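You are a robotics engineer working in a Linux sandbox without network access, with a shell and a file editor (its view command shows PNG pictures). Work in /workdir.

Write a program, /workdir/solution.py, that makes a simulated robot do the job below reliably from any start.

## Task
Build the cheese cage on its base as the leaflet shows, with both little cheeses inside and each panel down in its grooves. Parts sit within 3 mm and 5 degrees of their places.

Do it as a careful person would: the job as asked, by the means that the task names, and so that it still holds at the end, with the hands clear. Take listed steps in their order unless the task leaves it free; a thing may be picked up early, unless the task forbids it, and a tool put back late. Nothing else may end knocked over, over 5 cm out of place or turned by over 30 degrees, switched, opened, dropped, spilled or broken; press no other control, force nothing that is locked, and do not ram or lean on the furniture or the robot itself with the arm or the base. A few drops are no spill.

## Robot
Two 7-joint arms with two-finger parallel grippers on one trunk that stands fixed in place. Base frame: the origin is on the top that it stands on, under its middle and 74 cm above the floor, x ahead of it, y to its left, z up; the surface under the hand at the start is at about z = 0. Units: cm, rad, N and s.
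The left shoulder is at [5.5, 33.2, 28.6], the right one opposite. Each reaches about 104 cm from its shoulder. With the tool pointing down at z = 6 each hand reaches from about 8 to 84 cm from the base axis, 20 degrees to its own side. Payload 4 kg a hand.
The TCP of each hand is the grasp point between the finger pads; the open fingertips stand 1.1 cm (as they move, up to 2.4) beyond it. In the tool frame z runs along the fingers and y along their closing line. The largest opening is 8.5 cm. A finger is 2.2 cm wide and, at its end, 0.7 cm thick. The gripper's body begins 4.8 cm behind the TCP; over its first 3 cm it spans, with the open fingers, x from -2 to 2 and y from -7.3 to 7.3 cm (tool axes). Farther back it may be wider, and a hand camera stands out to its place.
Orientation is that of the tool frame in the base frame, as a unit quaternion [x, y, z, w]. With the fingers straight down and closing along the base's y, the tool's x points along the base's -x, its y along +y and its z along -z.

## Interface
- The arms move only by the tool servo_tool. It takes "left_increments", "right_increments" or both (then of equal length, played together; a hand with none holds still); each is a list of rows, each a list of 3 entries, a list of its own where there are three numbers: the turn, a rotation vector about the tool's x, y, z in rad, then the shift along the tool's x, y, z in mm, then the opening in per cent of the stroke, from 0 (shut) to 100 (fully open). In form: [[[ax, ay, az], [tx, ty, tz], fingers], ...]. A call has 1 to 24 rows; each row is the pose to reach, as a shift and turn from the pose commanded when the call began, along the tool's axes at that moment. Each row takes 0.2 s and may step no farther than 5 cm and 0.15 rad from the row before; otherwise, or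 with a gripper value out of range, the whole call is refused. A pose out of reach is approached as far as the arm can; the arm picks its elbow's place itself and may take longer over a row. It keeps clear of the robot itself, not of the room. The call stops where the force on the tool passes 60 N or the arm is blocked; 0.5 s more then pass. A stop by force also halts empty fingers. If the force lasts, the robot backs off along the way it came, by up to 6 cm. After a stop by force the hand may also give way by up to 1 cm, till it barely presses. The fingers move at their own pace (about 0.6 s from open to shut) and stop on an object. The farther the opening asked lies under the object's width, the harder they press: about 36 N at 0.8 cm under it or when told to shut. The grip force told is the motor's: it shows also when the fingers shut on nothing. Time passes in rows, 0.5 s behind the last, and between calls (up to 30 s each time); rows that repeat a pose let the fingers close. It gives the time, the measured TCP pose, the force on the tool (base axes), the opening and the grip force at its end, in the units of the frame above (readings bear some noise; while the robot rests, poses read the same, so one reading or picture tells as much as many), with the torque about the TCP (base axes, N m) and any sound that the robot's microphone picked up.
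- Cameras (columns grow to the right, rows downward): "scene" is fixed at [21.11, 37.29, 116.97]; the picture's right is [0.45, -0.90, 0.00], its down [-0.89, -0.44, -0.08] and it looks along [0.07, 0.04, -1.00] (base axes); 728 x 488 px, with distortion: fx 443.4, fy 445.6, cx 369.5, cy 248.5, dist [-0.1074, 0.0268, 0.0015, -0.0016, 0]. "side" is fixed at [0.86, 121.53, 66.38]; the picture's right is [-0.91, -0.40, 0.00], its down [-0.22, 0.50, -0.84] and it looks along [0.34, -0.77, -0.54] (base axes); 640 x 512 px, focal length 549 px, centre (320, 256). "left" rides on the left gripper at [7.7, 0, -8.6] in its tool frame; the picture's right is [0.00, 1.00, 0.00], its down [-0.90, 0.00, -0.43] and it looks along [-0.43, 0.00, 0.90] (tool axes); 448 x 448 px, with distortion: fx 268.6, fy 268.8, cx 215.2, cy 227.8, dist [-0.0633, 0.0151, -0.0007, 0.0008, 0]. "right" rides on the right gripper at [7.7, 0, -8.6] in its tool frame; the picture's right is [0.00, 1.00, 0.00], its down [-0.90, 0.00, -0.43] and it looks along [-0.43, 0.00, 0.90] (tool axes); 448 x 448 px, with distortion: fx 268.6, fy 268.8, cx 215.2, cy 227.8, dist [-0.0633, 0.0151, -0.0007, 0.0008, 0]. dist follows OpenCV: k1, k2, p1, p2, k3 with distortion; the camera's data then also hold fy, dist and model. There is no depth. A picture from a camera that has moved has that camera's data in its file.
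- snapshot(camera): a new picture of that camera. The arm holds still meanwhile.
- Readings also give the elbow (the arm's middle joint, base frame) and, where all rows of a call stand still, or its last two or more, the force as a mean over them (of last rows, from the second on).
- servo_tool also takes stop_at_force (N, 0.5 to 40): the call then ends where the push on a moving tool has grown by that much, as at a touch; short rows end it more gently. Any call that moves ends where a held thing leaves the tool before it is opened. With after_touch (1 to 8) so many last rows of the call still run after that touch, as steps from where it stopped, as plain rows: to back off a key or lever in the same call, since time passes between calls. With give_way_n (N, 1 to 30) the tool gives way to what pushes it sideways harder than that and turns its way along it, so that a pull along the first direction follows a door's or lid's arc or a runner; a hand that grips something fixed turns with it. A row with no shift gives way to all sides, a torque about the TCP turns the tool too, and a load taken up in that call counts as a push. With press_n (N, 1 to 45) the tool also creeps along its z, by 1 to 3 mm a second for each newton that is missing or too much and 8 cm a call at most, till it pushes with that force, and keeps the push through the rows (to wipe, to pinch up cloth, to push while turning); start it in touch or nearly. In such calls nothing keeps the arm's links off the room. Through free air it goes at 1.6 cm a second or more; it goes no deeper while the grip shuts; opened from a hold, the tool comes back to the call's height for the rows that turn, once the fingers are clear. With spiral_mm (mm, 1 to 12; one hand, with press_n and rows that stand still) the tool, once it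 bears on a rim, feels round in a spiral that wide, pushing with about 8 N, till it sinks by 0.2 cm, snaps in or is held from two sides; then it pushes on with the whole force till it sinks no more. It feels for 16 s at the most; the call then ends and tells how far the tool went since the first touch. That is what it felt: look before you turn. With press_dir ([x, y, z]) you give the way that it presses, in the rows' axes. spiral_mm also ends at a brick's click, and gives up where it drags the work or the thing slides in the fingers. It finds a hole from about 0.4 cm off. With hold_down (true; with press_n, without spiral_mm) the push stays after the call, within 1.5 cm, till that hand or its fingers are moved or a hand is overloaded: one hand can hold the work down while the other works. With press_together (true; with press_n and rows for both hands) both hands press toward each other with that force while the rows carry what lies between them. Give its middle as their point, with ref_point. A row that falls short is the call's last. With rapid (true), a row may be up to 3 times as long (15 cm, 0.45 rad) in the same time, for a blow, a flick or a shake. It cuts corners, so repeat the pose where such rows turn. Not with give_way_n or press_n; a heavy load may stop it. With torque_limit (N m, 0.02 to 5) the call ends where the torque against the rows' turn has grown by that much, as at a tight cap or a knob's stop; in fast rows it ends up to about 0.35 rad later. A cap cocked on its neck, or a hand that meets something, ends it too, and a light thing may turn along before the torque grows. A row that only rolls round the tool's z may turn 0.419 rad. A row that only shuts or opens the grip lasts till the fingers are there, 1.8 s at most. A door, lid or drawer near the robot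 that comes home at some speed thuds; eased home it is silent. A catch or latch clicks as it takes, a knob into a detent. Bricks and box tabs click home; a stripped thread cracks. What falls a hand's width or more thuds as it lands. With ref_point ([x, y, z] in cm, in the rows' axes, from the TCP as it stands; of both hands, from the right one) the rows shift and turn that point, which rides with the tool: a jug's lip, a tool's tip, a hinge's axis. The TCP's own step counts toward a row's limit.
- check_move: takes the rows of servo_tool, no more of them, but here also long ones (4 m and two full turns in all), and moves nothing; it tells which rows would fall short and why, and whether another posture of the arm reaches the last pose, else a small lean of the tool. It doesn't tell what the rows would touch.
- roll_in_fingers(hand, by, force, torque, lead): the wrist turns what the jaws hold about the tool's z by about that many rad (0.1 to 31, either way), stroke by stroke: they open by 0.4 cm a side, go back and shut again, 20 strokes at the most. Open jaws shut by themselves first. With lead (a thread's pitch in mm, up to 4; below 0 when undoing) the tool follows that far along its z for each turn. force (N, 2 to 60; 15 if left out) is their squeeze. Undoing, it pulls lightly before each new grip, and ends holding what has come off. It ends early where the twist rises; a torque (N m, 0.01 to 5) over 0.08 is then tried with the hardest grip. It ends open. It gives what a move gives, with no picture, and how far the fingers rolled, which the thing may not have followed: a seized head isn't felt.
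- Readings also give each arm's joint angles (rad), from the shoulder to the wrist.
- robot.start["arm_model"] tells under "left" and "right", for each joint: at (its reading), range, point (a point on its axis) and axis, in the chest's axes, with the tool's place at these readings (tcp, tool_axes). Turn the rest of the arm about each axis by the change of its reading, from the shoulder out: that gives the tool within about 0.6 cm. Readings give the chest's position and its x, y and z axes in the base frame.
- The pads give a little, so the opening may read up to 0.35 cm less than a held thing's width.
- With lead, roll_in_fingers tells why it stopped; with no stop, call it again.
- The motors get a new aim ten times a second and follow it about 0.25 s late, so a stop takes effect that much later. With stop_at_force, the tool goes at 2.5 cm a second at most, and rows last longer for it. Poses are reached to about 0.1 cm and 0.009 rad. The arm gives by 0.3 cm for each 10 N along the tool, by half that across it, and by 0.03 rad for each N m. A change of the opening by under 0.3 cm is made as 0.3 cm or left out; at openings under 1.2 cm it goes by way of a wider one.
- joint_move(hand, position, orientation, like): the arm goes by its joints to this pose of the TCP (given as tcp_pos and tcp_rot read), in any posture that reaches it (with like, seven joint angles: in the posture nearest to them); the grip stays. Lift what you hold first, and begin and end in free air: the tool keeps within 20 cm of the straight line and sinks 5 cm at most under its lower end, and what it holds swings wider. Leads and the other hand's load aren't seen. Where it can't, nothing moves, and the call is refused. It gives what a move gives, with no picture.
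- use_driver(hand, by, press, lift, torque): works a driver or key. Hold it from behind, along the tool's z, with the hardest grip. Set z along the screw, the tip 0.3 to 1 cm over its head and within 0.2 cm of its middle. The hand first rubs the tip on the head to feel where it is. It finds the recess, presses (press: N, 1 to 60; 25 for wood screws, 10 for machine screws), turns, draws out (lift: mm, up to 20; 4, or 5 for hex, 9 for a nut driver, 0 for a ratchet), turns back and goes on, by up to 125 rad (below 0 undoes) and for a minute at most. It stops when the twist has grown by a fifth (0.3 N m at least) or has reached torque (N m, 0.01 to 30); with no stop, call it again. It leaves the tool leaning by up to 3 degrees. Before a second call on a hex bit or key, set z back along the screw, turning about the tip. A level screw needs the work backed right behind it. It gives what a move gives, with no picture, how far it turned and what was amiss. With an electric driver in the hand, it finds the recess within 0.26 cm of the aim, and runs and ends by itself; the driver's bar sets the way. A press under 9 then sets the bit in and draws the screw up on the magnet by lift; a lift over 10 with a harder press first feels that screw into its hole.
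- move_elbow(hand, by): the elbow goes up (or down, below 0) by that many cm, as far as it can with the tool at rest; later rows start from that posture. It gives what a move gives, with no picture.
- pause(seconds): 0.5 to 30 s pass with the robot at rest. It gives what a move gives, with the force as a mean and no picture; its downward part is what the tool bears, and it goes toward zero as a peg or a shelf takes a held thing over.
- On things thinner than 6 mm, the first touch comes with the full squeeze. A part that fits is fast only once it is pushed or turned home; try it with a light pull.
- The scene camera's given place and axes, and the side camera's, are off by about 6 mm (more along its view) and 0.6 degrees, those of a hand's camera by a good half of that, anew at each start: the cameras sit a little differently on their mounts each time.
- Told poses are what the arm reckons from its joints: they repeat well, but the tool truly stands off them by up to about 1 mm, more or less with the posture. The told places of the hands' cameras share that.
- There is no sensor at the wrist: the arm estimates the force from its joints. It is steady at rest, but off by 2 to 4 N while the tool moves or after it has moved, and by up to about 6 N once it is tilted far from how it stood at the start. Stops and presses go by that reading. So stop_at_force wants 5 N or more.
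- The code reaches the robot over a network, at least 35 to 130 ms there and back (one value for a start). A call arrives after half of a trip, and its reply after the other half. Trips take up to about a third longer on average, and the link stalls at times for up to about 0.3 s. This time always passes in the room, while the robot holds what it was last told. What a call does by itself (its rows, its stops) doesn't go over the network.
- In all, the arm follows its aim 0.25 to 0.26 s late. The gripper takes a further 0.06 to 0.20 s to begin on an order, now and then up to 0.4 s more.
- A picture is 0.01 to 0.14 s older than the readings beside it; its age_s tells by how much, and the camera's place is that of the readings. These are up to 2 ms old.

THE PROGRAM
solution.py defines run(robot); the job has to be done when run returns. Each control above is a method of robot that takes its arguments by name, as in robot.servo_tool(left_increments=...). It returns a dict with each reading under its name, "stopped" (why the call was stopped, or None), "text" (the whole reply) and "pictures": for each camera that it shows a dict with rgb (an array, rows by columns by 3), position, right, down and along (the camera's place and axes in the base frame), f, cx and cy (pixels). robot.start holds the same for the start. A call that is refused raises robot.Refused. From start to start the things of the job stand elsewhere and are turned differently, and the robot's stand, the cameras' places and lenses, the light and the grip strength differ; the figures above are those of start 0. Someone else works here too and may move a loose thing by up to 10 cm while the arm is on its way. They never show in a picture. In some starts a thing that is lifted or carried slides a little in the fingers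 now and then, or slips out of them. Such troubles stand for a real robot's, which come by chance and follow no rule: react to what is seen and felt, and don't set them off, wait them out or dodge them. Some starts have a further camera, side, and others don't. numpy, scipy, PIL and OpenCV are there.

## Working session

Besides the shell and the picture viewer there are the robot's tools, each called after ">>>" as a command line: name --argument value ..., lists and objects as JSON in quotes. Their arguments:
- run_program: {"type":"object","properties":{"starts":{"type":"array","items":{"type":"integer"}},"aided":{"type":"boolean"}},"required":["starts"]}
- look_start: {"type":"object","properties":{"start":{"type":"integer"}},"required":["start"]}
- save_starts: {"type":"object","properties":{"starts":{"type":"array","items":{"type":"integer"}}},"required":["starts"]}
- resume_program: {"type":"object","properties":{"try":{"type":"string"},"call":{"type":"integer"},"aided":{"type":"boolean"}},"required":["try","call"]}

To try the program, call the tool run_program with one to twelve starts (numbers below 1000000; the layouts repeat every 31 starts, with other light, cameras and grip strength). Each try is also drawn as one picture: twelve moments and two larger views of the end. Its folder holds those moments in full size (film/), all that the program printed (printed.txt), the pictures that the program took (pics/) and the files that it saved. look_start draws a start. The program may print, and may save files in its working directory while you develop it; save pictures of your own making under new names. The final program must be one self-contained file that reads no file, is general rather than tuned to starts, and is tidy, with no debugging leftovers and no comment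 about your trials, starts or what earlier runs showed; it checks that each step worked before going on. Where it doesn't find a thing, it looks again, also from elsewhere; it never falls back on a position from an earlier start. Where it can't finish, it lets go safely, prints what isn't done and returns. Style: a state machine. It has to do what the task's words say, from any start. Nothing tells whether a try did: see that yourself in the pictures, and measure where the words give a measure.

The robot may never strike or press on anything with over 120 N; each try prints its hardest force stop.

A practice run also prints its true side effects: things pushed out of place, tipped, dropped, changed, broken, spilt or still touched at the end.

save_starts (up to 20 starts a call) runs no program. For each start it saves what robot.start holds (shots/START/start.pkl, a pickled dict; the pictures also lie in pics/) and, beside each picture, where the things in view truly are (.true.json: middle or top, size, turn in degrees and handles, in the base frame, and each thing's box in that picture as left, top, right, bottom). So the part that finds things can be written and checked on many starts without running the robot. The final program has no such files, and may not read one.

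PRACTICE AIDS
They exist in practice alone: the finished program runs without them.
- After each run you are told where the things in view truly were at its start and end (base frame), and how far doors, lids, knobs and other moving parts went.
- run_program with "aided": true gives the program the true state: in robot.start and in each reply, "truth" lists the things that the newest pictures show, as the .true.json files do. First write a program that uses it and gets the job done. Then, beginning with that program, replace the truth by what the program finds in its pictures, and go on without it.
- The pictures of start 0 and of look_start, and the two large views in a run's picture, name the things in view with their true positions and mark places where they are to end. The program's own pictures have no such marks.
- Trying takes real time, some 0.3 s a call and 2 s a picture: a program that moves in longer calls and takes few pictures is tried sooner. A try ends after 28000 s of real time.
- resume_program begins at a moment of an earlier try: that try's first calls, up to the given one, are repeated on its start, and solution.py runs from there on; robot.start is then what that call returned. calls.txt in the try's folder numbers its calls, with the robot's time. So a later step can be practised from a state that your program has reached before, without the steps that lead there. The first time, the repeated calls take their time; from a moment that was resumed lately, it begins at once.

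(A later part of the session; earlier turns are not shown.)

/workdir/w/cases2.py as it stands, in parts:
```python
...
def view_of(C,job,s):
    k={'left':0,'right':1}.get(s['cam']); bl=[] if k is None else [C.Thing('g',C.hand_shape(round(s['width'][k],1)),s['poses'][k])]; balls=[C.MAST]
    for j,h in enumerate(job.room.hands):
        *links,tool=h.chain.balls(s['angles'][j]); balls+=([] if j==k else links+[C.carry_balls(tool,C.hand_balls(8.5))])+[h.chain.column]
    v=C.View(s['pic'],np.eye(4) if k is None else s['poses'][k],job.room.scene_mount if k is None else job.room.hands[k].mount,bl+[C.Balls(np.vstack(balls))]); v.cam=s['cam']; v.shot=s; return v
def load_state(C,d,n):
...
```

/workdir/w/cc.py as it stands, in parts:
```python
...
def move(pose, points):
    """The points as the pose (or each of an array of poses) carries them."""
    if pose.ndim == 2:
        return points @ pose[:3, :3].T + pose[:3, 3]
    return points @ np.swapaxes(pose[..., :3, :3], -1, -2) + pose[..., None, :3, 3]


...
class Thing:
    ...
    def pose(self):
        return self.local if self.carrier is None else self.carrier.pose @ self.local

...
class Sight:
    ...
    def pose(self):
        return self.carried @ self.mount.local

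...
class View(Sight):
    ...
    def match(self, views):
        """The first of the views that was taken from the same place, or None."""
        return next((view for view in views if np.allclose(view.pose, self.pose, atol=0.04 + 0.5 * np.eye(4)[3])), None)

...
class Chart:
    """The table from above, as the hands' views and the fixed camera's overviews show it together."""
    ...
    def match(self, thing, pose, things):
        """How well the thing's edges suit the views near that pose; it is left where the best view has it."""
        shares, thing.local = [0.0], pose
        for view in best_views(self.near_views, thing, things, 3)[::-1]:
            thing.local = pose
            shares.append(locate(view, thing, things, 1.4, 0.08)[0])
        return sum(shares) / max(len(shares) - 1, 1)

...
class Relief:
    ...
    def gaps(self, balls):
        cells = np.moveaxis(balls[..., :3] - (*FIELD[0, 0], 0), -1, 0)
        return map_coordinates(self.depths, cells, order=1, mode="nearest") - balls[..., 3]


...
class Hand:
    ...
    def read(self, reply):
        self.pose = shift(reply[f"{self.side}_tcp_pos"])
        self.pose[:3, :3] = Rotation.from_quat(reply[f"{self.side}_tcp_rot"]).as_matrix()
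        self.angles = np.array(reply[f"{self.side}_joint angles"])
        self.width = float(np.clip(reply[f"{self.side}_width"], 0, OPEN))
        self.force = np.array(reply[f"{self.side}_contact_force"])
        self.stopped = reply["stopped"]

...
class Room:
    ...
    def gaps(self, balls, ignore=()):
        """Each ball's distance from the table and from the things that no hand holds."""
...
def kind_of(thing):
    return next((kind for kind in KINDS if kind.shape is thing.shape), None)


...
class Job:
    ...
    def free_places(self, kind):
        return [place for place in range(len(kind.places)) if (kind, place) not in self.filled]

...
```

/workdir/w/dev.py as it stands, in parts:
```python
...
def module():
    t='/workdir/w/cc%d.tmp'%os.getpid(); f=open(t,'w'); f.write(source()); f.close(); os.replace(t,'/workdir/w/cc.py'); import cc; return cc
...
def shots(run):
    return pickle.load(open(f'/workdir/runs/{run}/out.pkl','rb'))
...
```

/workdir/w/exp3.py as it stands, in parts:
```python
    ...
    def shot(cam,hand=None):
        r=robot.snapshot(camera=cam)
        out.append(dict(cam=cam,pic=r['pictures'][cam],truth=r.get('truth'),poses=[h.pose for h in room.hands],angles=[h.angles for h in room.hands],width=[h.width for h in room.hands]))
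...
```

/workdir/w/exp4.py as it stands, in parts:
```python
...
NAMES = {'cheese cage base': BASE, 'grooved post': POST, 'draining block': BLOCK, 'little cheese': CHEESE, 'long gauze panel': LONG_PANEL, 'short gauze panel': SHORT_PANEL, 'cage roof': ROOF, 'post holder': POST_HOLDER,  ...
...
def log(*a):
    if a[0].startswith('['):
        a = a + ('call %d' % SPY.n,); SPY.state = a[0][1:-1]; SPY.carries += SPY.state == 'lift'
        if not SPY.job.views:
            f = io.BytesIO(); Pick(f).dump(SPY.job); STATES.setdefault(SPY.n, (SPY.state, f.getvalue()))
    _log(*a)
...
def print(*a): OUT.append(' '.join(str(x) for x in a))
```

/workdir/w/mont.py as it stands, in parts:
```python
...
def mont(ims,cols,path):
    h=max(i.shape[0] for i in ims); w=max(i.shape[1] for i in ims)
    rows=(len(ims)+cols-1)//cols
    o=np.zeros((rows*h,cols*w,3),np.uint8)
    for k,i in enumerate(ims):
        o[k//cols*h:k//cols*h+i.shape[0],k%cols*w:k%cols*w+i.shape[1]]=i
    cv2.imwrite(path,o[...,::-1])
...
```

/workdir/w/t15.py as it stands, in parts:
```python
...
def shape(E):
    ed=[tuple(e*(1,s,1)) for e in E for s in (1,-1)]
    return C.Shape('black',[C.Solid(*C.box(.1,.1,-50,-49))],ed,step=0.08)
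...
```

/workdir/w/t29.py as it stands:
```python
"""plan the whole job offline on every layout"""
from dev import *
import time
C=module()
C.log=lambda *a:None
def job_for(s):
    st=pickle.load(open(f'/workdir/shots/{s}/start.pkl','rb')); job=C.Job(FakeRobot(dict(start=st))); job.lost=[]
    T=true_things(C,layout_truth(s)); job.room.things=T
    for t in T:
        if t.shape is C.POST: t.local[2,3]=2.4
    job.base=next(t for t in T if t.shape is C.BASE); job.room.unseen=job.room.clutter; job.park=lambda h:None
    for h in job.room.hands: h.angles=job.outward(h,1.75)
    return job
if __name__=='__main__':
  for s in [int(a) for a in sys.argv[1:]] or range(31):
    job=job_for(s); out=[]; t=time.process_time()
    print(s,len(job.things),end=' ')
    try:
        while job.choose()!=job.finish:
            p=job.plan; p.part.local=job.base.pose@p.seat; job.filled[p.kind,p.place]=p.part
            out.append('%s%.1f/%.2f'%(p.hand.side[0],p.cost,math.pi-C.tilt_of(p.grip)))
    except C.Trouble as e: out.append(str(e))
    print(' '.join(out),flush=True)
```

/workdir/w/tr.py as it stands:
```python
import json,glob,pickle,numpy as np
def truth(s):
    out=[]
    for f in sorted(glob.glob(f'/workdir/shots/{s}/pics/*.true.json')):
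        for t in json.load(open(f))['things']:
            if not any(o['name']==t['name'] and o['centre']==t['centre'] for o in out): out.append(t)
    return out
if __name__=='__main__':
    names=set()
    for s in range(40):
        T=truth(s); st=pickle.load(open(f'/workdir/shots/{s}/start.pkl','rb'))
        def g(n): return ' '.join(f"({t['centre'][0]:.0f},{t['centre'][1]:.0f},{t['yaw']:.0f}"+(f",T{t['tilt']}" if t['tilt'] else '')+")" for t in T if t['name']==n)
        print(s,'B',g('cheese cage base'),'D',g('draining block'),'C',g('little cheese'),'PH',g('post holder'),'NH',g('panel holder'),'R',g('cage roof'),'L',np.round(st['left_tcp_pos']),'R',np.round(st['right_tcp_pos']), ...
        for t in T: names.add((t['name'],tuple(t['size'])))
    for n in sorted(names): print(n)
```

```bash
cd /workdir/w; cat t37.py; cat cases2.py; cat dev.py | head -70; ls ../runs/030_start204 ../runs/030_start204/film
```

```text
"""random fallen parts: is there a plan, a detour, or none"""
from t29 import *
rng=np.random.default_rng(int(sys.argv[2])); what=sys.argv[1]
for s in rng.permutation(31)[:int(sys.argv[3])]:
    job=job_for(s); K={'post':2,'block':0,'cheese':1}[what]; kind=C.KINDS[K]
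    def fill(k,pl):
        p=next(t for t in job.things if t.shape is k.shape and t not in job.filled.values()); p.local=job.base.pose@k.places[pl]; job.filled[k,pl]=p
    for k in C.KINDS[:K]:
        for pl in range(len(k.places)): fill(k,pl)
    for pl in rng.permutation(len(kind.places))[:rng.integers(len(kind.places))]: fill(kind,int(pl))
    part=next(t for t in job.things if t.shape is kind.shape and t not in job.filled.values()); src=part.middle; others=[t for t in job.things if t is not part]
    while True:
        c=src+rng.random()**2*(job.base.middle-src)+np.r_[rng.normal(size=2)*8,0]
        lie={'post':C.turn(C.X,math.pi/2)@C.turn(C.Z,rng.choice(C.QUARTERS)),'block':C.turn(C.X,math.pi),'cheese':C.turn(C.X,math.pi/2)}[what]
        pose=C.standing(c[0],c[1],rng.random()*6.3)@lie@C.shift(-kind.shape.middle); pose=C.raised(pose,-C.move(pose,kind.shape.corners)[:,2].min())
        pts=C.move(pose,kind.shape.points)
        if min(t.distance(pts).min() for t in others)>0.05 and pts[:,0].min()>0 and min(np.linalg.norm(c[:2]-f[:2]) for f in job.room.feet())>12: break
    part.local=pose; job.fallen[part]=pose; job.inspected[part]=job.room.hands[0]
    job.room.things=[t for t in job.things if t is part or t.shape is not kind.shape or t in job.filled.values() or True]
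    t=time.process_time()
    try: job.choose(); p=job.plan; r='%s %s %.1f'%('other' if p.part is not part else 'DETOUR' if p.place is None else 'direct',p.hand.side,p.cost)
    except C.Trouble as e: r='NONE'
    print(s,part.middle.round(),'gap %.1f'%min(t.distance(pts).min() for t in others),r,'cpu %.0f'%(time.process_time()-t),flush=True)
    if r[:4] in ('NONE','othe') and os.environ.get('WHY'):
        print('    axis',pose[:3,2].round(2),'near',[(t.name,round(t.distance(pts).min(),1)) for t in others if t.distance(pts).min()<7],'spots',[x.round() for x in job.room.free_spots(job.base.middle)])
        for hand in job.room.hands:
            grips=np.vstack([e@kind.grips for e in kind.ends]); runs=C.pick_run(kind.shape,part.pose,grips)
            take,_=job.rate(hand,runs,kind,kind.width+kind.spare,[part]); cr=job.room.crowding(runs[:,1],C.hand_balls(kind.width+kind.spare),[part])
            print('    ',hand.side,'free at grip',np.isfinite(cr).sum(),'takes',np.isfinite(take).sum())
"""inspect cases: the near views of each inspection of a fallen part, with the truth"""
from dev import *
def view_of(C,job,s):
    k={'left':0,'right':1}.get(s['cam']); bl=[] if k is None else [C.Thing('g',C.hand_shape(round(s['width'][k],1)),s['poses'][k])]; balls=[C.MAST]
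    for j,h in enumerate(job.room.hands):
        *links,tool=h.chain.balls(s['angles'][j]); balls+=([] if j==k else links+[C.carry_balls(tool,C.hand_balls(8.5))])+[h.chain.column]
    v=C.View(s['pic'],np.eye(4) if k is None else s['poses'][k],job.room.scene_mount if k is None else job.room.hands[k].mount,bl+[C.Balls(np.vstack(balls))]); v.cam=s['cam']; v.shot=s; return v
def load_state(C,d,n):
    import io
    n=max(k for k in d['states'] if k<=n); name,data=d['states'][n]
    CONST={**{('shape',k):s for k,s in NAMES(C).items()},**{('kind',k.name):k for k in C.KINDS}}
    class U(pickle.Unpickler):
        def persistent_load(self,k): return getattr(C,k[1]) if k[0]=='class' else FakeRobot(d) if k[0]=='robot' else d['big'][k[1]] if k[0]=='big' else CONST[tuple(k)]
    job=U(io.BytesIO(data)).load()
    for k,v in vars(C.Job(FakeRobot(d))).items(): vars(job).setdefault(k,v)
    return job
def inspections(C,pats):
  for f in sorted(x for p in pats for x in glob.glob('/workdir/runs/%s/log.txt'%p)):
    run=f.split('/')[3]; L=open(f).read().split('\n'); d=None
    marks=[i for i,l in enumerate(L) if l.startswith('[')]
    for i,j in zip(marks,marks[1:]):
        if L[i].startswith('[inspect]') and any('near hunt' in l for l in L[i:j]):
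            d=d or shots(run); n,m=int(L[i].split()[-1]),int(L[j].split()[-1]); job=load_state(C,d,n)
            doubtful=[p for p in job.things if p in job.fallen and p not in job.inspected]; part=doubtful[0] if doubtful else job.plan.part
            V=[view_of(C,job,s) for s in d['shots'] if n<s['n']<=m]
            kind=[k for k,s in NAMES(C).items() if s is part.shape][0]; T=[]
            for v in V:
                T+=[t for t in v.shot['truth'] or [] if t['name']==kind and not any(o is not part and o.shape is part.shape and np.linalg.norm(o.middle-t['centre'])<.8 for o in job.things)]
            t=min(T,key=lambda t:np.linalg.norm(part.middle-t['centre'])) if T else None
            yield run,n,job,part,V,t
def crop(C,v,part,c,size=300,z=1.5,text=''):
    u=v.project(np.array([c]))[0]; h=size/2
    im=cv2.warpAffine((255*(v.lens['rgb']/255.)**.75).astype(np.uint8),np.array([[z,0,h-z*u[0]],[0,z,h-z*u[1]]]),(size,size)); cv2.putText(im,text,(4,16),0,.55,(255,255,0),2)
    if part:
        for p in C.Trace(v,part,[]).pixels(): cv2.circle(im,tuple(int(round(x)) for x in (p-u)*z+h),1,(255,0,255),-1)
    return im
if __name__=='__main__':
    C=module(); ims=[]
    for run,n,job,part,V,t in inspections(C,sys.argv[1].split(',')):
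        ok=t and np.linalg.norm(part.middle-t['centre'])<9
        print(run,n,part.name,len(V),t and (t['centre'],t['yaw'],t['tilt'],round(np.linalg.norm(part.middle-t['centre']),1)))
        if ok and part.name=='post': ims+=[crop(C,v,None,t['centre'],220,1.0,run[-3:]+' %d'%n) for v in V]
    mont(ims,6,'a.png')
"""offline helpers"""
import sys,glob,json,pickle,os,types,numpy as np,cv2,math
sys.path.insert(0,'/workdir/w')
from mont import mont,load
from tr import truth
np.set_printoptions(precision=3,suppress=True,linewidth=170)
def source(pat='[0-8]*.py'): return ''.join(open(f).read() for f in sorted(glob.glob('/workdir/w/src/'+pat)))
def module():
    t='/workdir/w/cc%d.tmp'%os.getpid(); f=open(t,'w'); f.write(source()); f.close(); os.replace(t,'/workdir/w/cc.py'); import cc; return cc
def true_things(C,T):
    S={'cheese cage base':(C.BASE,1.55),'grooved post':(C.POST,4.15),'draining block':(C.BLOCK,.9),'little cheese':(C.CHEESE,1.05),'long gauze panel':(C.LONG_PANEL,4.95),'short gauze panel':(C.SHORT_PANEL,4.95),'cage roof':(C.ROOF,2.65),'post holder':(C.POST_HOLDER,1.2),'panel holder':(C.PANEL_HOLDER,1.1)}
    out=[]
    for t in T:
        if t['name'] in S:
            s,z=S[t['name']]; c=t['centre']; out.append(C.Thing(t['name'],s,C.standing(c[0],c[1],math.radians(t['yaw']),(c[2]-z if c[2]-z>.3 else 0))))
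    return out
def layout_truth(s):
    """truth of a layout, gathered over all saved starts with it"""
    out=[]
    for d in glob.glob('/workdir/shots/*'):
        k=int(os.path.basename(d))
        if k%31==s%31:
            for t in truth(k):
                if not any(o['name']==t['name'] and np.linalg.norm(np.subtract(o['centre'],t['centre']))<1 for o in out): out.append(t)
    for holder,kids,z in (('post holder','grooved post',1.2),('panel holder','gauze panel',1.1)):
        k=[t for t in out if kids in t['name']]
        if not any(t['name']==holder for t in out) and len(k)==4:
            c=np.mean([t['centre'] for t in k],0); out.append(dict(name=holder,centre=[c[0],c[1],z],yaw=k[0]['yaw'],tilt=0))
    return out
def surveys():
    return sorted(glob.glob('/workdir/runs/01[01]_start*/out.pkl'),key=lambda p:int(p.split('start')[1].split('/')[0]))
def survey_truth(d):
    out=[]
    for s in d['shots']:
        for t in s['truth'] or []:
            if not any(o['name']==t['name'] and np.linalg.norm(np.subtract(o['centre'],t['centre']))<1 for o in out): out.append(t)
    for holder,kids,z in (('post holder','grooved post',1.2),('panel holder','gauze panel',1.1)):
        k=[t for t in out if kids in t['name']]
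        if not any(t['name']==holder for t in out) and len(k)==4:
            c=np.mean([t['centre'] for t in k],0); out.append(dict(name=holder,centre=[c[0],c[1],z],yaw=k[0]['yaw'],tilt=0))
    return out
def survey_views(C,d,cams=('scene','left','right')):
    mounts=dict(mounts_of(C,d),scene=C.Mount(C.told_pose(d['start']['pictures']['scene']))); V=[]
    chains=[C.Chain(d['start']['arm_model'][h],d['start']['chest position']) for h in ('left','right')]
    for s in d['shots']:
        if s['cam'] not in cams: continue
        k={'left':0,'right':1}.get(s['cam'])
        bl=[] if k is None else [C.Thing('g',C.hand_shape(8.5),s['poses'][k])]
        balls=[C.MAST]
        for j,ch in enumerate(chains):
            *links,tool=ch.balls(s['angles'][j]); balls+=links+[ch.column]+([] if j==k else [C.carry_balls(tool,C.hand_balls(8.5))])
        bl.append(C.Balls(np.vstack(balls)))
        v=C.View(s['pic'],np.eye(4) if k is None else s['poses'][k],mounts[s['cam']],bl); v.cam=s['cam']; v.shot=s; V.append(v)
    for c,m in mounts.items():
        vs=[v for v in V if v.cam==c]
        if vs: m.learn_hue(vs)
    return V,mounts
def shots(run):
    return pickle.load(open(f'/workdir/runs/{run}/out.pkl','rb'))
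def NAMES(C): return {'cheese cage base': C.BASE, 'grooved post': C.POST, 'draining block': C.BLOCK, 'little cheese': C.CHEESE, 'long gauze panel': C.LONG_PANEL, 'short gauze panel': C.SHORT_PANEL, 'cage roof': C.ROOF, 'post holder': C.POST_HOLDER, 'panel holder': C.PANEL_HOLDER}
def mounts_of(C,d):
    """finger-calibrated mounts of a recorded run"""
    if 'M' not in d:
        d['M']={}
        for k,cam in enumerate(('left','right')):
            st=d['start']; p=C.shift(st[cam+'_tcp_pos']); p[:3,:3]=C.Rotation.from_quat(st[cam+'_tcp_rot']).as_matrix()
            m=C.Mount(np.linalg.inv(p)@C.told_pose(st['pictures'][cam])); m.first=m.local
            V=[C.View(s['pic'],s['poses'][k],m,[C.Thing('g',C.hand_shape(8.5),s['poses'][k])]) for s in d['shots'] if s['cam']==cam][:6]
            if V: m.share=C.find_seat(V); m.learn_hue(V)
            d['M'][cam]=m
../runs/030_start204:
calls.txt
film
film.png
log.txt
out.pkl
pics
printed.txt
solution.py

../runs/030_start204/film:
00_0s.png
01_14s.png
02_35s.png
03_55s.png
04_95s.png
05_114s.png
06_139s.png
07_158s.png
08_199s.png
09_227s.png
10_288s.png
11_324s.png
```

```bash
cd /workdir/w; cat t35.py; cat t29.py | head -40; cat src/30_arm.py | sed -n 95,157p
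```

```text
from cases2 import *
import time
C=module(); ims=[]; C.log=lambda *a:None
if os.environ.get('X'): exec(os.environ['X'])
for f in sorted(x for p in sys.argv[1].split(',') for x in glob.glob('/workdir/runs/%s/log.txt'%p)):
    run=f.split('/')[3]; L=open(f).read().split('\n'); d=None
    for i,l in enumerate(L):
        if not l.startswith('DROPPED'): continue
        d=d or shots(run)
        n=int(next(x for x in L[i:] if x.startswith('[survey]')).split()[-1]); r=int(next(x for x in L[:i][::-1] if x.startswith('[recover]')).split()[-1])
        job=load_state(C,d,n); part=job.plan.part; part.local=load_state(C,d,r).plan.part.pose; part.carrier=None
        V=[view_of(C,job,s) for s in d['shots'] if s['n']>n][:15]; E=[view_of(C,job,s) for s in d['shots'][:15]]
        kind=[k for k,s in NAMES(C).items() if s is part.shape][0]; T=[]
        for v in V:
            T+=[t for t in v.shot['truth'] or [] if t['name']==kind and not any(o is not part and o.shape is part.shape and np.linalg.norm(o.middle-t['centre'])<.8 for o in job.things)]
        t0=time.process_time(); fell=part.middle
        centred,m=C.Clues(V,part,job.things,E).hunt(32); c=centred[0][:3,3]
        t=min(T,key=lambda t:np.linalg.norm(c-t['centre'])) if T else None
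        e=np.linalg.norm(c-t['centre']) if t else -1
        print(run,n,part.name[:6],'merit %.2f'%m[0],c.round(1),t and (t['centre'],t['tilt']),'err %.1f'%e,'BAD' if e>4 else '','skid %.0f'%np.linalg.norm((fell-c)[:2]),'cpu %.0f'%(time.process_time()-t0),flush=True)
"""plan the whole job offline on every layout"""
from dev import *
import time
C=module()
C.log=lambda *a:None
def job_for(s):
    st=pickle.load(open(f'/workdir/shots/{s}/start.pkl','rb')); job=C.Job(FakeRobot(dict(start=st))); job.lost=[]
    T=true_things(C,layout_truth(s)); job.room.things=T
    for t in T:
        if t.shape is C.POST: t.local[2,3]=2.4
    job.base=next(t for t in T if t.shape is C.BASE); job.room.unseen=job.room.clutter; job.park=lambda h:None
    for h in job.room.hands: h.angles=job.outward(h,1.75)
    return job
if __name__=='__main__':
  for s in [int(a) for a in sys.argv[1:]] or range(31):
    job=job_for(s); out=[]; t=time.process_time()
    print(s,len(job.things),end=' ')
    try:
        while job.choose()!=job.finish:
            p=job.plan; p.part.local=job.base.pose@p.seat; job.filled[p.kind,p.place]=p.part
            out.append('%s%.1f/%.2f'%(p.hand.side[0],p.cost,math.pi-C.tilt_of(p.grip)))
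    except C.Trouble as e: out.append(str(e))
    print(' '.join(out),flush=True)
    """One arm's kinematics. Stretched upright, its joints turn about z, y, z, y, z, y, z."""

    def __init__(self, model, chest):
        upright, points, axes = shift(chest), [], []
        for axis, point, angle in zip(np.array(model["axis"]), np.array(model["point"]), model["at"]):
            points.append(move(upright, point))
            axes.append(upright[:3, :3] @ axis)
            upright = upright @ shift(point) @ screw(np.r_[0, 0, 0, -angle * unit(axis)]) @ shift(-point)
        self.signs = np.sign(np.sum(axes, axis=1))
        self.limits = np.array(model["range"])
        self.shoulder = np.r_[points[0][:2], points[1][2]]
        self.upper = np.array([0, points[2][1] - points[0][1], points[3][2] - points[1][2]])
        self.fore = np.array([0, points[5][1] - points[2][1], points[5][2] - points[3][2]])
        self.hand = move(upright, np.array(model["tcp"]))[2] - points[5][2]
        self.column = rod_balls(self.shoulder * (1, 1, 0), self.shoulder + 1.5 * Z, 5.2, 7)

    def forward(self, angles):
        """The elbow, the wrist and the tool's pose."""
        q = np.moveaxis(angles * self.signs, -1, 0)
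        elbow = shift(self.shoulder) @ turn(Z, q[0]) @ turn(Y, q[1]) @ shift(self.upper) @ turn(Z, q[2])
        wrist = elbow @ turn(Y, q[3]) @ shift(self.fore)
        tool = wrist @ turn(Z, q[4]) @ turn(Y, q[5]) @ turn(Z, q[6] + math.pi) @ shift(self.hand * Z)
        return elbow[..., :3, 3], wrist[..., :3, 3], tool

    def solve(self, poses):
        """The elbow-up postures for the poses: one for each of TWISTS, the third joint's angle."""
        poses, q3 = poses[..., None, :, :], TWISTS
        wrist = poses[..., :3, 3] - self.hand * poses[..., :3, 2] - self.shoulder
        (_, out, upper), (_, back, fore) = self.upper, self.fore
        slack = (wrist ** 2).sum(-1) - upper ** 2 - fore ** 2 - out ** 2 - back ** 2
        q4 = 1.5
        for _ in range(3):
            skew = 2 * out * (back * np.cos(q3) + fore * np.sin(q4) * np.sin(q3))
            q4 = np.arccos(np.clip((slack - skew) / (2 * upper * fore), -1, 1))
        ahead = fore * np.sin(q4) * np.cos(q3) - back * np.sin(q3)
        aside = fore * np.sin(q4) * np.sin(q3) + back * np.cos(q3) + out
        radial = np.sqrt(np.maximum(wrist[..., 0] ** 2 + wrist[..., 1] ** 2 - aside ** 2, 0))
        q1 = np.arctan2(wrist[..., 1], wrist[..., 0]) - np.arctan2(aside, radial)
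        q2 = np.arctan2(radial, wrist[..., 2]) - np.arctan2(ahead, upper + fore * np.cos(q4))
        forearm = turn(Z, q1) @ turn(Y, q2) @ turn(Z, q3) @ turn(Y, q4)
        rest = np.swapaxes(forearm, -1, -2)[..., :3, :3] @ (poses @ turn(Z, math.pi))[..., :3, :3]
        q5 = wrap(np.arctan2(rest[..., 1, 2], rest[..., 0, 2]) , 2 * math.pi)
        q5 = np.where(np.abs(q5) > 2.2, q5 - np.sign(q5) * math.pi, q5)
        rest = turn(Z, -q5)[..., :3, :3] @ rest
        q6, q7 = np.arctan2(rest[..., 0, 2], rest[..., 2, 2]), np.arctan2(rest[..., 1, 0], rest[..., 1, 1])
        angles = wrap(np.stack(np.broadcast_arrays(q1, q2, q3, q4, q5, q6, q7), -1)) * self.signs
        return np.where((radial > 5)[..., None], angles, np.inf * np.ones(7)).clip(-9, 9)

    def strain(self, angles):
        """How unfit postures are: 0 when easy, inf at a joint's limit or at full stretch."""
        room = np.minimum(angles - self.limits[:, 0], self.limits[:, 1] - angles)
        room[..., 3] = np.minimum(room[..., 3], angles[..., 3] - 0.3)
        cost = (np.maximum(0.3 - room, 0) ** 2).sum(-1) * 25 + 0.3 * angles[..., 2] ** 2
        cost += 0.3 * np.maximum(np.abs(angles[..., 4]) - 1.0, 0) + np.maximum(-angles[..., 1] - 0.25, 0) * 3
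        return np.where(room.min(-1) > 0.06, cost, np.inf)

    def balls(self, angles):
        """Balls that cover the upper arm, the forearm and the wrist, and the tool's pose."""
        elbow, wrist, tool = self.forward(angles)
        flange = tool[..., :3, 3] - 18.5 * tool[..., :3, 2]
        upper = rod_balls(0.7 * self.shoulder + 0.3 * elbow, elbow, 5.8, 6)
        return upper, rod_balls(elbow, wrist, 5.4, 6)[..., 1:, :], rod_balls(wrist, flange, 4.9, 3), tool
```

```bash
cd /workdir/w; cat src/40_vision.py
```

```text
# ----------------------------------------------------------------------------- pictures

# Colours as log(red / green) and log(blue / green), less those of the table top, with their spreads.
COLOURS = {"table": ((0.0, 0.0), (0.07, 0.08)), "wood": ((0.38, -0.4), (0.15, 0.2)),
           "blue": ((-0.15, 0.35), (0.17, 0.19)), "green": ((-0.19, -0.3), (0.15, 0.16)),
           "cream": ((0.16, -0.29), (0.09, 0.1))}
FAR = 256
DIRECTIONS = 18


def direction_of(normals):
    """Which of the DIRECTIONS the edges with those normals have in a picture."""
    return np.round(np.arctan2(normals[..., 1], normals[..., 0]) * DIRECTIONS / math.pi).astype(int) % DIRECTIONS


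def pick(image, pixels):
    """The image's values at the pixels, interpolated."""
    flat = pixels.reshape(-1, 2).astype(np.float32)
    padded = np.resize(flat, (-(-len(flat) // 1024), 1024, 2))
    values = cv2.remap(np.float32(image), padded, None, cv2.INTER_LINEAR, borderMode=cv2.BORDER_REPLICATE)
    return values.reshape((-1,) + image.shape[2:])[:len(flat)].reshape(pixels.shape[:-1] + image.shape[2:])


def told_pose(picture):
    pose = shift(picture["position"])
    pose[:3, :3] = Rotation.from_matrix(np.c_[picture["right"], picture["down"], picture["along"]]).as_matrix()
    return pose


class Sight:
    """A camera on its mount, whose carrier (the tool, or the base frame) has some pose."""

    def __init__(self, lens, carried, mount, blockers=()):
        self.lens, self.carried, self.mount, self.blockers = lens, carried, mount, list(blockers)
        self.size = np.array(lens["rgb"].shape[1::-1])

    @property
    def pose(self):
        return self.carried @ self.mount.local

    @property
    def eye(self):
        return self.pose[:3, 3]

    def project(self, points):
        seen = move(inverse(self.pose), points)
        depth = np.maximum(seen[..., 2], 0.1)
        x, y = np.clip(seen[..., 0] / depth, -2, 2), np.clip(seen[..., 1] / depth, -2, 2)
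        k1, k2, p1, p2, k3 = self.lens.get("dist", np.zeros(5))
        rr = x * x + y * y
        swell = 1 + rr * (k1 + rr * (k2 + rr * k3))
        u = x * swell + 2 * p1 * x * y + p2 * (rr + 2 * x * x)
        v = y * swell + 2 * p2 * x * y + p1 * (rr + 2 * y * y)
        return np.stack([self.lens["f"] * u + self.lens["cx"] - 0.5,
                         self.lens.get("fy", self.lens["f"]) * v + self.lens["cy"] - 0.5], -1)

    def shows(self, points, others=(), border=3):
        """Which of the points lie in the picture, hidden by neither the hand nor the others."""
        pixels = self.project(points)
        shown = ((pixels > border) & (pixels < self.size - 1 - border)).all(-1)
        for thing, grow in [(thing, 0.15) for thing in self.blockers] + [(thing, -0.02) for thing in others]:
            shown[shown] = thing.hit(self.eye, points[shown], grow) > 0.9995
        return shown


class View(Sight):
    """A picture, and the camera that took it. Its maps are kept in half precision, to save memory."""

    def __init__(self, picture, carried, mount, blockers=()):
        super().__init__(picture, carried, mount, blockers)
        image = cv2.GaussianBlur(np.float32(picture["rgb"]), (0, 0), 0.5)
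        soft = cv2.GaussianBlur(image, (0, 0), 0.8) + 4
        self.image, self.hue = np.float16(image), np.float16(np.log(soft[..., [0, 2]] / soft[..., [1]]))
        self.lit = soft.mean(-1) > 70
        self.clipped = np.float16(np.clip((image[..., 0] - 244) / 10, 0, 1))
        self.likeness = {}

    def like(self, colour):
        """How much each pixel has the colour, from 0 to 1."""
        if colour not in self.likeness:
            middle, spread = COLOURS[colour]
            expected = (self.mount.table_hue + middle) * (1 - self.clipped[..., None] * (0.85, 0.3))
            off = (((self.hue - expected) / spread) ** 2).sum(-1)
            self.likeness[colour] = np.float16(1 / (1 + off ** 2))
        return self.likeness[colour]

    def depths(self, things, grow=0.0):
        """For each pixel, how far off the nearest of the things would show; FAR where none does."""
        u, v = np.meshgrid(*(np.arange(0, size, 3) + 1.5 for size in self.size))
        focal = self.lens["f"], self.lens.get("fy", self.lens["f"])
        bent = np.dstack([u - self.lens["cx"], v - self.lens["cy"]]).reshape(-1, 1, 2) / focal
        rays = cv2.undistortPoints(bent, np.eye(3), np.array(self.lens.get("dist", np.zeros(5)), float))
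        points = move(self.pose, FAR * unit(np.c_[rays[:, 0], np.ones(len(rays))]))
        hits = [np.min([np.ones(len(row))] + [thing.hit(self.eye, row, grow) for thing in things], axis=0)
                for row in np.array_split(points, 16)]
        depths = FAR * np.float32(np.concatenate(hits)).reshape(u.shape)
        return depths.repeat(3, 0).repeat(3, 1)[:self.size[1], :self.size[0]]

    def shades(self):
        """The picture, smoothed, on a scale where equal steps are equal ratios of light."""
        return np.log(cv2.GaussianBlur(np.float32(self.lens["rgb"]), (0, 0), 0.8) + 10)

    def edge_directions(self):
        """For each pixel on an edge, the edge's direction; -1 for the others."""
        dx, dy = (cv2.Sobel(self.shades(), -1, *order) for order in ((1, 0), (0, 1)))
        on_edge = cv2.Canny(np.int16(1000 * dx), np.int16(1000 * dy), 150, 320, L2gradient=True) > 0
        angle = 0.5 * np.arctan2(2 * (dx * dy).sum(-1), (dx * dx - dy * dy).sum(-1))
        return np.where(on_edge & self.clear, direction_of(np.dstack([np.cos(angle), np.sin(angle)])), -1)

    def match(self, views):
        """The first of the views that was taken from the same place, or None."""
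        return next((view for view in views if np.allclose(view.pose, self.pose, atol=0.04 + 0.5 * np.eye(4)[3])), None)

    def change_since(self, earlier):
        """How surely each pixel differs from what a view from the same place showed, from 0 to 1."""
        pixels = np.dstack(np.meshgrid(*map(np.arange, self.size)))
        middle = move(self.pose, 50 * Z)
        then, now = earlier.shades(), self.shades()
        then = pick(then, pixels + earlier.project(middle) - self.project(middle))
        step = np.maximum(now - cv2.dilate(then, None), cv2.erode(then, None) - now).max(-1)
        return np.clip(step / 0.08 - 0.3, 0, 1)

    def clear(self):
        """The pixels that the robot and its load leave free."""
        return cv2.erode(np.uint8(self.depths(self.blockers, 0.2) == FAR), np.ones((9, 9)), borderValue=0) > 0

    def bare(self):
        """The pixels that surely show the bare table."""
        margin = 1 + 2 * int(0.012 * self.lens["f"])
        bare = (self.like("table") > 0.55) & (self.clipped < 0.5) & self.clear
        return cv2.erode(np.uint8(bare), np.ones((margin, margin))) > 0


class Mount:
    """What is learnt about one camera: its seat and the hue that the table top has in it."""

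    def __init__(self, seat):
        self.local = seat
        self.table_hue = np.array([0.0, -0.07])

    def learn_hue(self, views):
        """Takes the commonest greyish hue in the views for that of the table top."""
        hues = np.vstack([np.float32(view.hue[view.lit & view.clear][::7]) for view in views])
        counts, reds, blues = np.histogram2d(*hues.T, bins=24, range=[(-0.12, 0.12), (-0.19, 0.05)])
        red, blue = np.unravel_index(cv2.GaussianBlur(counts, (0, 0), 1.5).argmax(), counts.shape)
        self.table_hue = np.array([reds[red], blues[blue]]) + 0.005


class Trace:
    """The points of a thing's edges that a view should show, and the edges found beside them."""

    def __init__(self, view, thing, things, spacing=4.0):
        self.view, self.thing = view, thing
        pose = thing.pose
        own, tangents = thing.shape.edges_from(move(inverse(pose), view.eye))
        points = move(pose, own)
        others = [other for other in things if other is not thing] + [thing]
        index = np.flatnonzero(view.shows(points, others))
        pixels = view.project(points[index])
        run = view.project(move(pose, own[index] + 0.2 * tangents[index])) - pixels
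        along = unit(run)
        keep = np.diff(np.floor(np.cumsum(np.minimum(length(run) / spacing, 1))), prepend=0) > 0
        self.crowded = np.zeros(len(index), bool)
        for i, j in cKDTree(pixels).query_pairs(3.2) if len(index) else ():
            gap = pixels[j] - pixels[i]
            if abs(along[i] @ along[j]) > 0.9 and abs(along[i, 0] * gap[1] - along[i, 1] * gap[0]) > 0.6:
                self.crowded[[i, j]] = True
        self.points, self.along, self.crowded = own[index][keep], along[keep], self.crowded[keep]
        self.slack = np.maximum(0.07 * view.lens["f"] / length(points[index][keep] - view.eye), 1.2)
        self.across = self.along[:, ::-1] * (1, -1)
        self.targets, self.weights = pixels[keep], np.zeros(keep.sum())

    def pixels(self):
        return self.view.project(move(self.thing.pose, self.points))

    def measure(self, reach):
        """Looks across each point, that many pixels either way, for the nearest clear edge."""
        if not len(self.points):
            return self
        pixels = self.pixels()
        offsets = np.arange(-reach - 1, reach + 1.1, 0.5)
        spots = (pixels[:, None, None] + offsets[:, None, None] * self.across[:, None, None]
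                 + np.arange(-2, 2.1)[:, None] * self.along[:, None, None])
        profile = pick(self.view.image, spots).mean(2)
        slope = length(profile[:, 2:] - profile[:, :-2])
        offsets = offsets[1:-1]
        peaks = (slope[:, 1:-1] >= slope[:, :-2]) & (slope[:, 1:-1] >= slope[:, 2:])
        merit = peaks * np.sqrt(slope[:, 1:-1]) * np.exp(-(offsets[1:-1] / reach) ** 2)
        best, rows = merit.argmax(1) + 1, np.arange(len(pixels))
        before, peak, after = (slope[rows, best + k] for k in (-1, 0, 1))
        fine = 0.25 * (before - after) / np.minimum(before - 2 * peak + after, -1e-6)
        self.targets = pixels + (offsets[best] + np.clip(fine, -0.5, 0.5))[:, None] * self.across
        contrast = peak / (2.5 + 0.04 * profile.mean((1, 2)))
        self.weights = (merit.max(1) > 0) * contrast ** 4 / (1 + contrast ** 4)
        return self

    def misses(self):
        return ((self.pixels() - self.targets) * self.across).sum(1)

    def support(self):
        """How many of the points have a clear edge right where the model has it."""
        return float((self.weights * (np.abs(self.misses()) < self.slack)).sum())


def adjust(unknowns, rounds, reaches):
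    """Moves things and mounts until the traces' points lie on their targets, round by round.

    unknowns: (thing or mount, how far it may be off along and about the x, y and z of its pivot).
    """
    starts = [(item.local @ item.pivot, inverse(item.pivot)) for item, _ in unknowns]
    spreads = np.array([spread for _, spread in unknowns], float)
    free = spreads > 0
    state = np.zeros(free.sum())

    def misses(state):
        motions = np.zeros(spreads.shape)
        motions[free] = state * spreads[free]
        for (item, _), (start, back), motion in zip(unknowns, starts, motions):
            item.local = start @ screw(motion) @ back
        return np.concatenate([trace.misses() for trace in traces])

    for reach, traces in zip(reaches, rounds):
        trust = np.concatenate([trace.weights * np.where(trace.crowded, 0.15, 1) for trace in traces])
        miss = misses(state)
        slopes = np.array([(misses(state + 0.01 * step) - miss) / 0.01 for step in np.eye(len(state))]).T
        change = np.zeros(len(state))
        for scale in np.geomspace(reach / 2, max(reach / 5, 0.45), 6):
            weighted = slopes.T * trust / (1 + ((miss + slopes @ change) / scale) ** 2) ** 1.5
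            change = -np.linalg.solve(weighted @ slopes + np.eye(len(state)), weighted @ miss + state)
        state = state + change
        misses(state)
    return traces


def fit(unknowns, pairs, things, reaches=(5, 3, 2)):
    """Fits the edges of the pairs (view, thing) to those in the pictures. Returns their traces."""
    rounds = ([Trace(view, thing, things).measure(reach) for view, thing in pairs] for reach in reaches)
    return adjust(unknowns, rounds, reaches)


def agreement(traces):
    """The share of the expected edge points that were found, and their number."""
    count = sum(len(trace.points) for trace in traces)
    return sum(trace.support() for trace in traces) / max(count, 1), count


def spread_out(**reaches):
    """Poses on a grid, e.g. x=(1, 0.2) for shifts along x of up to 1 in steps of 0.2, or turn_z=(...)."""
    poses = np.eye(4)[None]
    for name, (reach, step) in reaches.items():
        amounts = np.linspace(-reach, reach, 1 + 2 * math.ceil(reach / step))
        axis = np.eye(3)["xyz".index(name[-1])]
        steps = turn(axis, amounts) if name.startswith("turn") else shift(np.outer(amounts, axis))
        poses = (poses[:, None] @ steps).reshape(-1, 4, 4)
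    return poses


def suitability(view, group, things, motions):
    """How well the picture's contrasts and colours suit the group after each motion of its first."""
    leader = group[0]
    probes, signs, colours = [], [], []
    for thing in group:
        trace = Trace(view, thing, things, spacing=7)
        points = move(thing.pose, trace.points)
        aside = np.c_[trace.across, np.zeros(len(points))] @ view.pose[:3, :3].T
        aside *= 2 * length(points - view.eye)[:, None] / view.lens["f"]
        pairs = np.stack([points + aside, points - aside], 1)
        same = [other for other in things + [thing] if other.shape.colour == thing.shape.colour]
        covered = np.any([np.isfinite(other.hit(view.eye, pairs)) for other in same], axis=0)
        probes.append(pairs)
        signs.append(covered[:, 0] * 1.0 - covered[:, 1])
        colours += [thing.shape.colour] * len(points)
    probes, signs, colours = np.vstack(probes), np.concatenate(signs), np.array(colours)
    if len(probes) < 8:
        return np.zeros(len(motions))
    pivot = leader.pose @ leader.pivot
    probes = move(inverse(pivot), probes.reshape(-1, 3))
    scores = []
    for some in np.array_split(motions, 1 + len(motions) * len(probes) // 100000):
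        moved = move(pivot @ some, probes)
        pixels = view.project(moved).reshape(len(some), -1, 2, 2)
        seen = pick(view.image, pixels)
        step = length(seen[:, :, 0] - seen[:, :, 1]) / (8 + 0.12 * seen.mean((2, 3)))
        score = (0.6 * step ** 2 / (1 + step ** 2)).sum(1)
        for colour in set(colours) & set(COLOURS):
            likeness = pick(view.like(colour), pixels[:, colours == colour])
            score += (likeness[..., 0] - likeness[..., 1]) @ signs[colours == colour]
        travel = length(moved - probes @ pivot[:3, :3].T - pivot[:3, 3]).mean(1)
        scores.append(score / len(signs) - 0.015 * travel)
    return np.concatenate(scores)


def search(view, group, things, motions):
    """Gives the first of the group, which carries the rest, the motion that suits the picture best."""
    scores, leader = suitability(view, group, things, motions), group[0]
    if scores.any():
        leader.local = leader.local @ leader.pivot @ motions[scores.argmax()] @ inverse(leader.pivot)
```

```bash
cd /workdir/w; cp -r src src_v4; cat > t38.py <<'E'
"""does the survey tell whether a dropped part is back at its origin / in a place?"""
from cases2 import *
import time
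C=module(); ims=[]; C.log=lambda *a:None
for f in sorted(x for p in sys.argv[1].split(',') for x in glob.glob('/workdir/runs/%s/log.txt'%p)):
    run=f.split('/')[3]; L=open(f).read().split('\n'); d=None
    for i,l in enumerate(L):
        if not l.startswith('DROPPED'): continue
        d=d or shots(run)
        n=int(next(x for x in L[i:] if x.startswith('[survey]')).split()[-1]); r=int(next(x for x in L[:i][::-1] if x.startswith('[recover]')).split()[-1])
        job=load_state(C,d,n); part=job.plan.part; part.local=load_state(C,d,r).plan.part.pose; part.carrier=None
        V=[view_of(C,job,s) for s in d['shots'] if s['n']>n][:15]
        kind=C.kind_of(part); poses=[job.base.pose@kind.places[p] for p in job.free_places(kind)]; c,l=job.plan.origin; poses.append(c.pose@l if c else l)
        name=[k for k,s in NAMES(C).items() if s is part.shape][0]; T=[t for v in V for t in v.shot['truth'] or [] if t['name']==name]
        ch=types.SimpleNamespace(near_views=[v for v in V if v.cam!='scene']); out=[]; fell=part.middle
        for p in poses:
            s=C.Chart.match(ch,part,p,job.things); true=any(np.linalg.norm(C.move(p,part.shape.middle)-t['centre'])<1 for t in T)
            out.append('%.2f%s(%.0f)'%(s,'*' if true else '',np.linalg.norm((fell-p[:3,3])[:2])))
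        print(run,n,part.name[:6],' '.join(out),flush=True)
E
python3 t38.py '030*,029*,027*'
```

```text
027_start151 168 post 0.34(22) 0.35(13) 0.29(24) 0.37(29) 0.40(3)
027_start151 261 post 0.31(12) 0.24(23) 0.41(22) 0.31(26)
027_start151 349 post 0.29(3) 0.27(19) 0.35(28)
027_start152 159 post 0.40(18) 0.44(5) 0.37(16) 0.47(23) 0.40(13)
027_start152 245 post 0.44(23) 0.38(21) 0.43(29) 0.40(1)
027_start152 411 post 0.97*(0) 0.35(15) 0.32(33)
027_start153 63 draini 0.85*(0) 0.10(23)
027_start153 186 post 0.32(21) 0.20(19) 0.29(30) 0.37(31) 0.29(6)
027_start153 265 post 0.35(6) 0.30(14) 0.37(16) 0.16(15)
027_start153 470 post 0.35(2) 0.30(13) 0.40(8)
027_start154 303 panel 0.56(27) 0.43(16) 0.84(1)
027_start154 434 panel 0.52(19) 0.44(14)
027_start155 251 panel 0.80(4) 0.51(8) 0.57(32)
027_start157 340 panel 0.90*(0) 0.44(15) 0.56(17)
027_start157 433 panel 0.44(13) 0.43(10)
027_start159 58 draini 0.94(3) 0.02(24)
027_start159 227 cheese 0.63(22) 0.63(21) 0.17(21)
027_start160 89 cheese 0.50(24) 0.58(29) 0.05(9)
027_start160 189 cheese 0.50(31) 0.03(30)
027_start160 280 post 0.38(12) 0.43(23) 0.39(30) 0.37(23) 0.35(2)
029_start202 51 draini 0.32(32) 0.76*(0)
030_start203 216 post 0.43(24) 0.43(36) 0.39(42) 0.42(33) 0.88*(0)
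030_start203 371 post 0.39(23) 0.39(16) 0.22(16)
030_start204 57 draini 0.41(8) 0.04(16)
030_start205 95 cheese 0.62(18) 0.58(14) 0.01(33)
030_start205 263 post 0.38(22) 0.40(12) 0.31(22) 0.86*(0)
030_start205 386 post 0.41(2) 0.44(13) 0.30(21)
030_start206 177 post 0.38(24) 0.40(37) 0.42(34) 0.43(20) 0.23(10)
030_start206 272 post 0.41(31) 0.42(31) 0.47(16) 0.91*(0)
030_start207 58 draini 0.49(30) 0.87*(0)
030_start207 208 post 0.35(19) 0.43(17) 0.36(7) 0.35(12) 0.29(27)
030_start207 318 post 0.31(21) 0.32(16) 0.83*(0)
030_start208 129 cheese 0.62(27) 0.00(25)
030_start208 240 post 0.36(31) 0.45(32) 0.55(17) 0.71(3)
030_start209 90 cheese 0.69(18) 0.70(20) 0.00(14)
030_start209 195 cheese 0.65(15) 0.00(27)
030_start210 57 draini 0.84*(0) 0.01(28)
030_start210 242 post 0.50(50) 0.38(40) 0.31(43) 0.85*(0)
030_start210 850 post 0.48(30) 0.40(18) 0.29(12)
```

```bash
cd /workdir/w; cat > t39.py <<'E'
from cases2 import *
C=module(); d=shots('030_start210'); job=load_state(C,d,242)
print(job.room.unseen.gaps(np.array([[-19.9,67.5,3,0],[10,74,3,0]])), job.room.clutter.gaps(np.array([[-19.9,67.5,3,0]])))
S=[s for s in d['shots'] if s['state']=='inspect' and s['n']>242][:3]
mont([s['pic']['rgb'] for s in S],3,'a.png')
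E
python3 t39.py
```

```text
[-15.9  15. ] [59.49]
```

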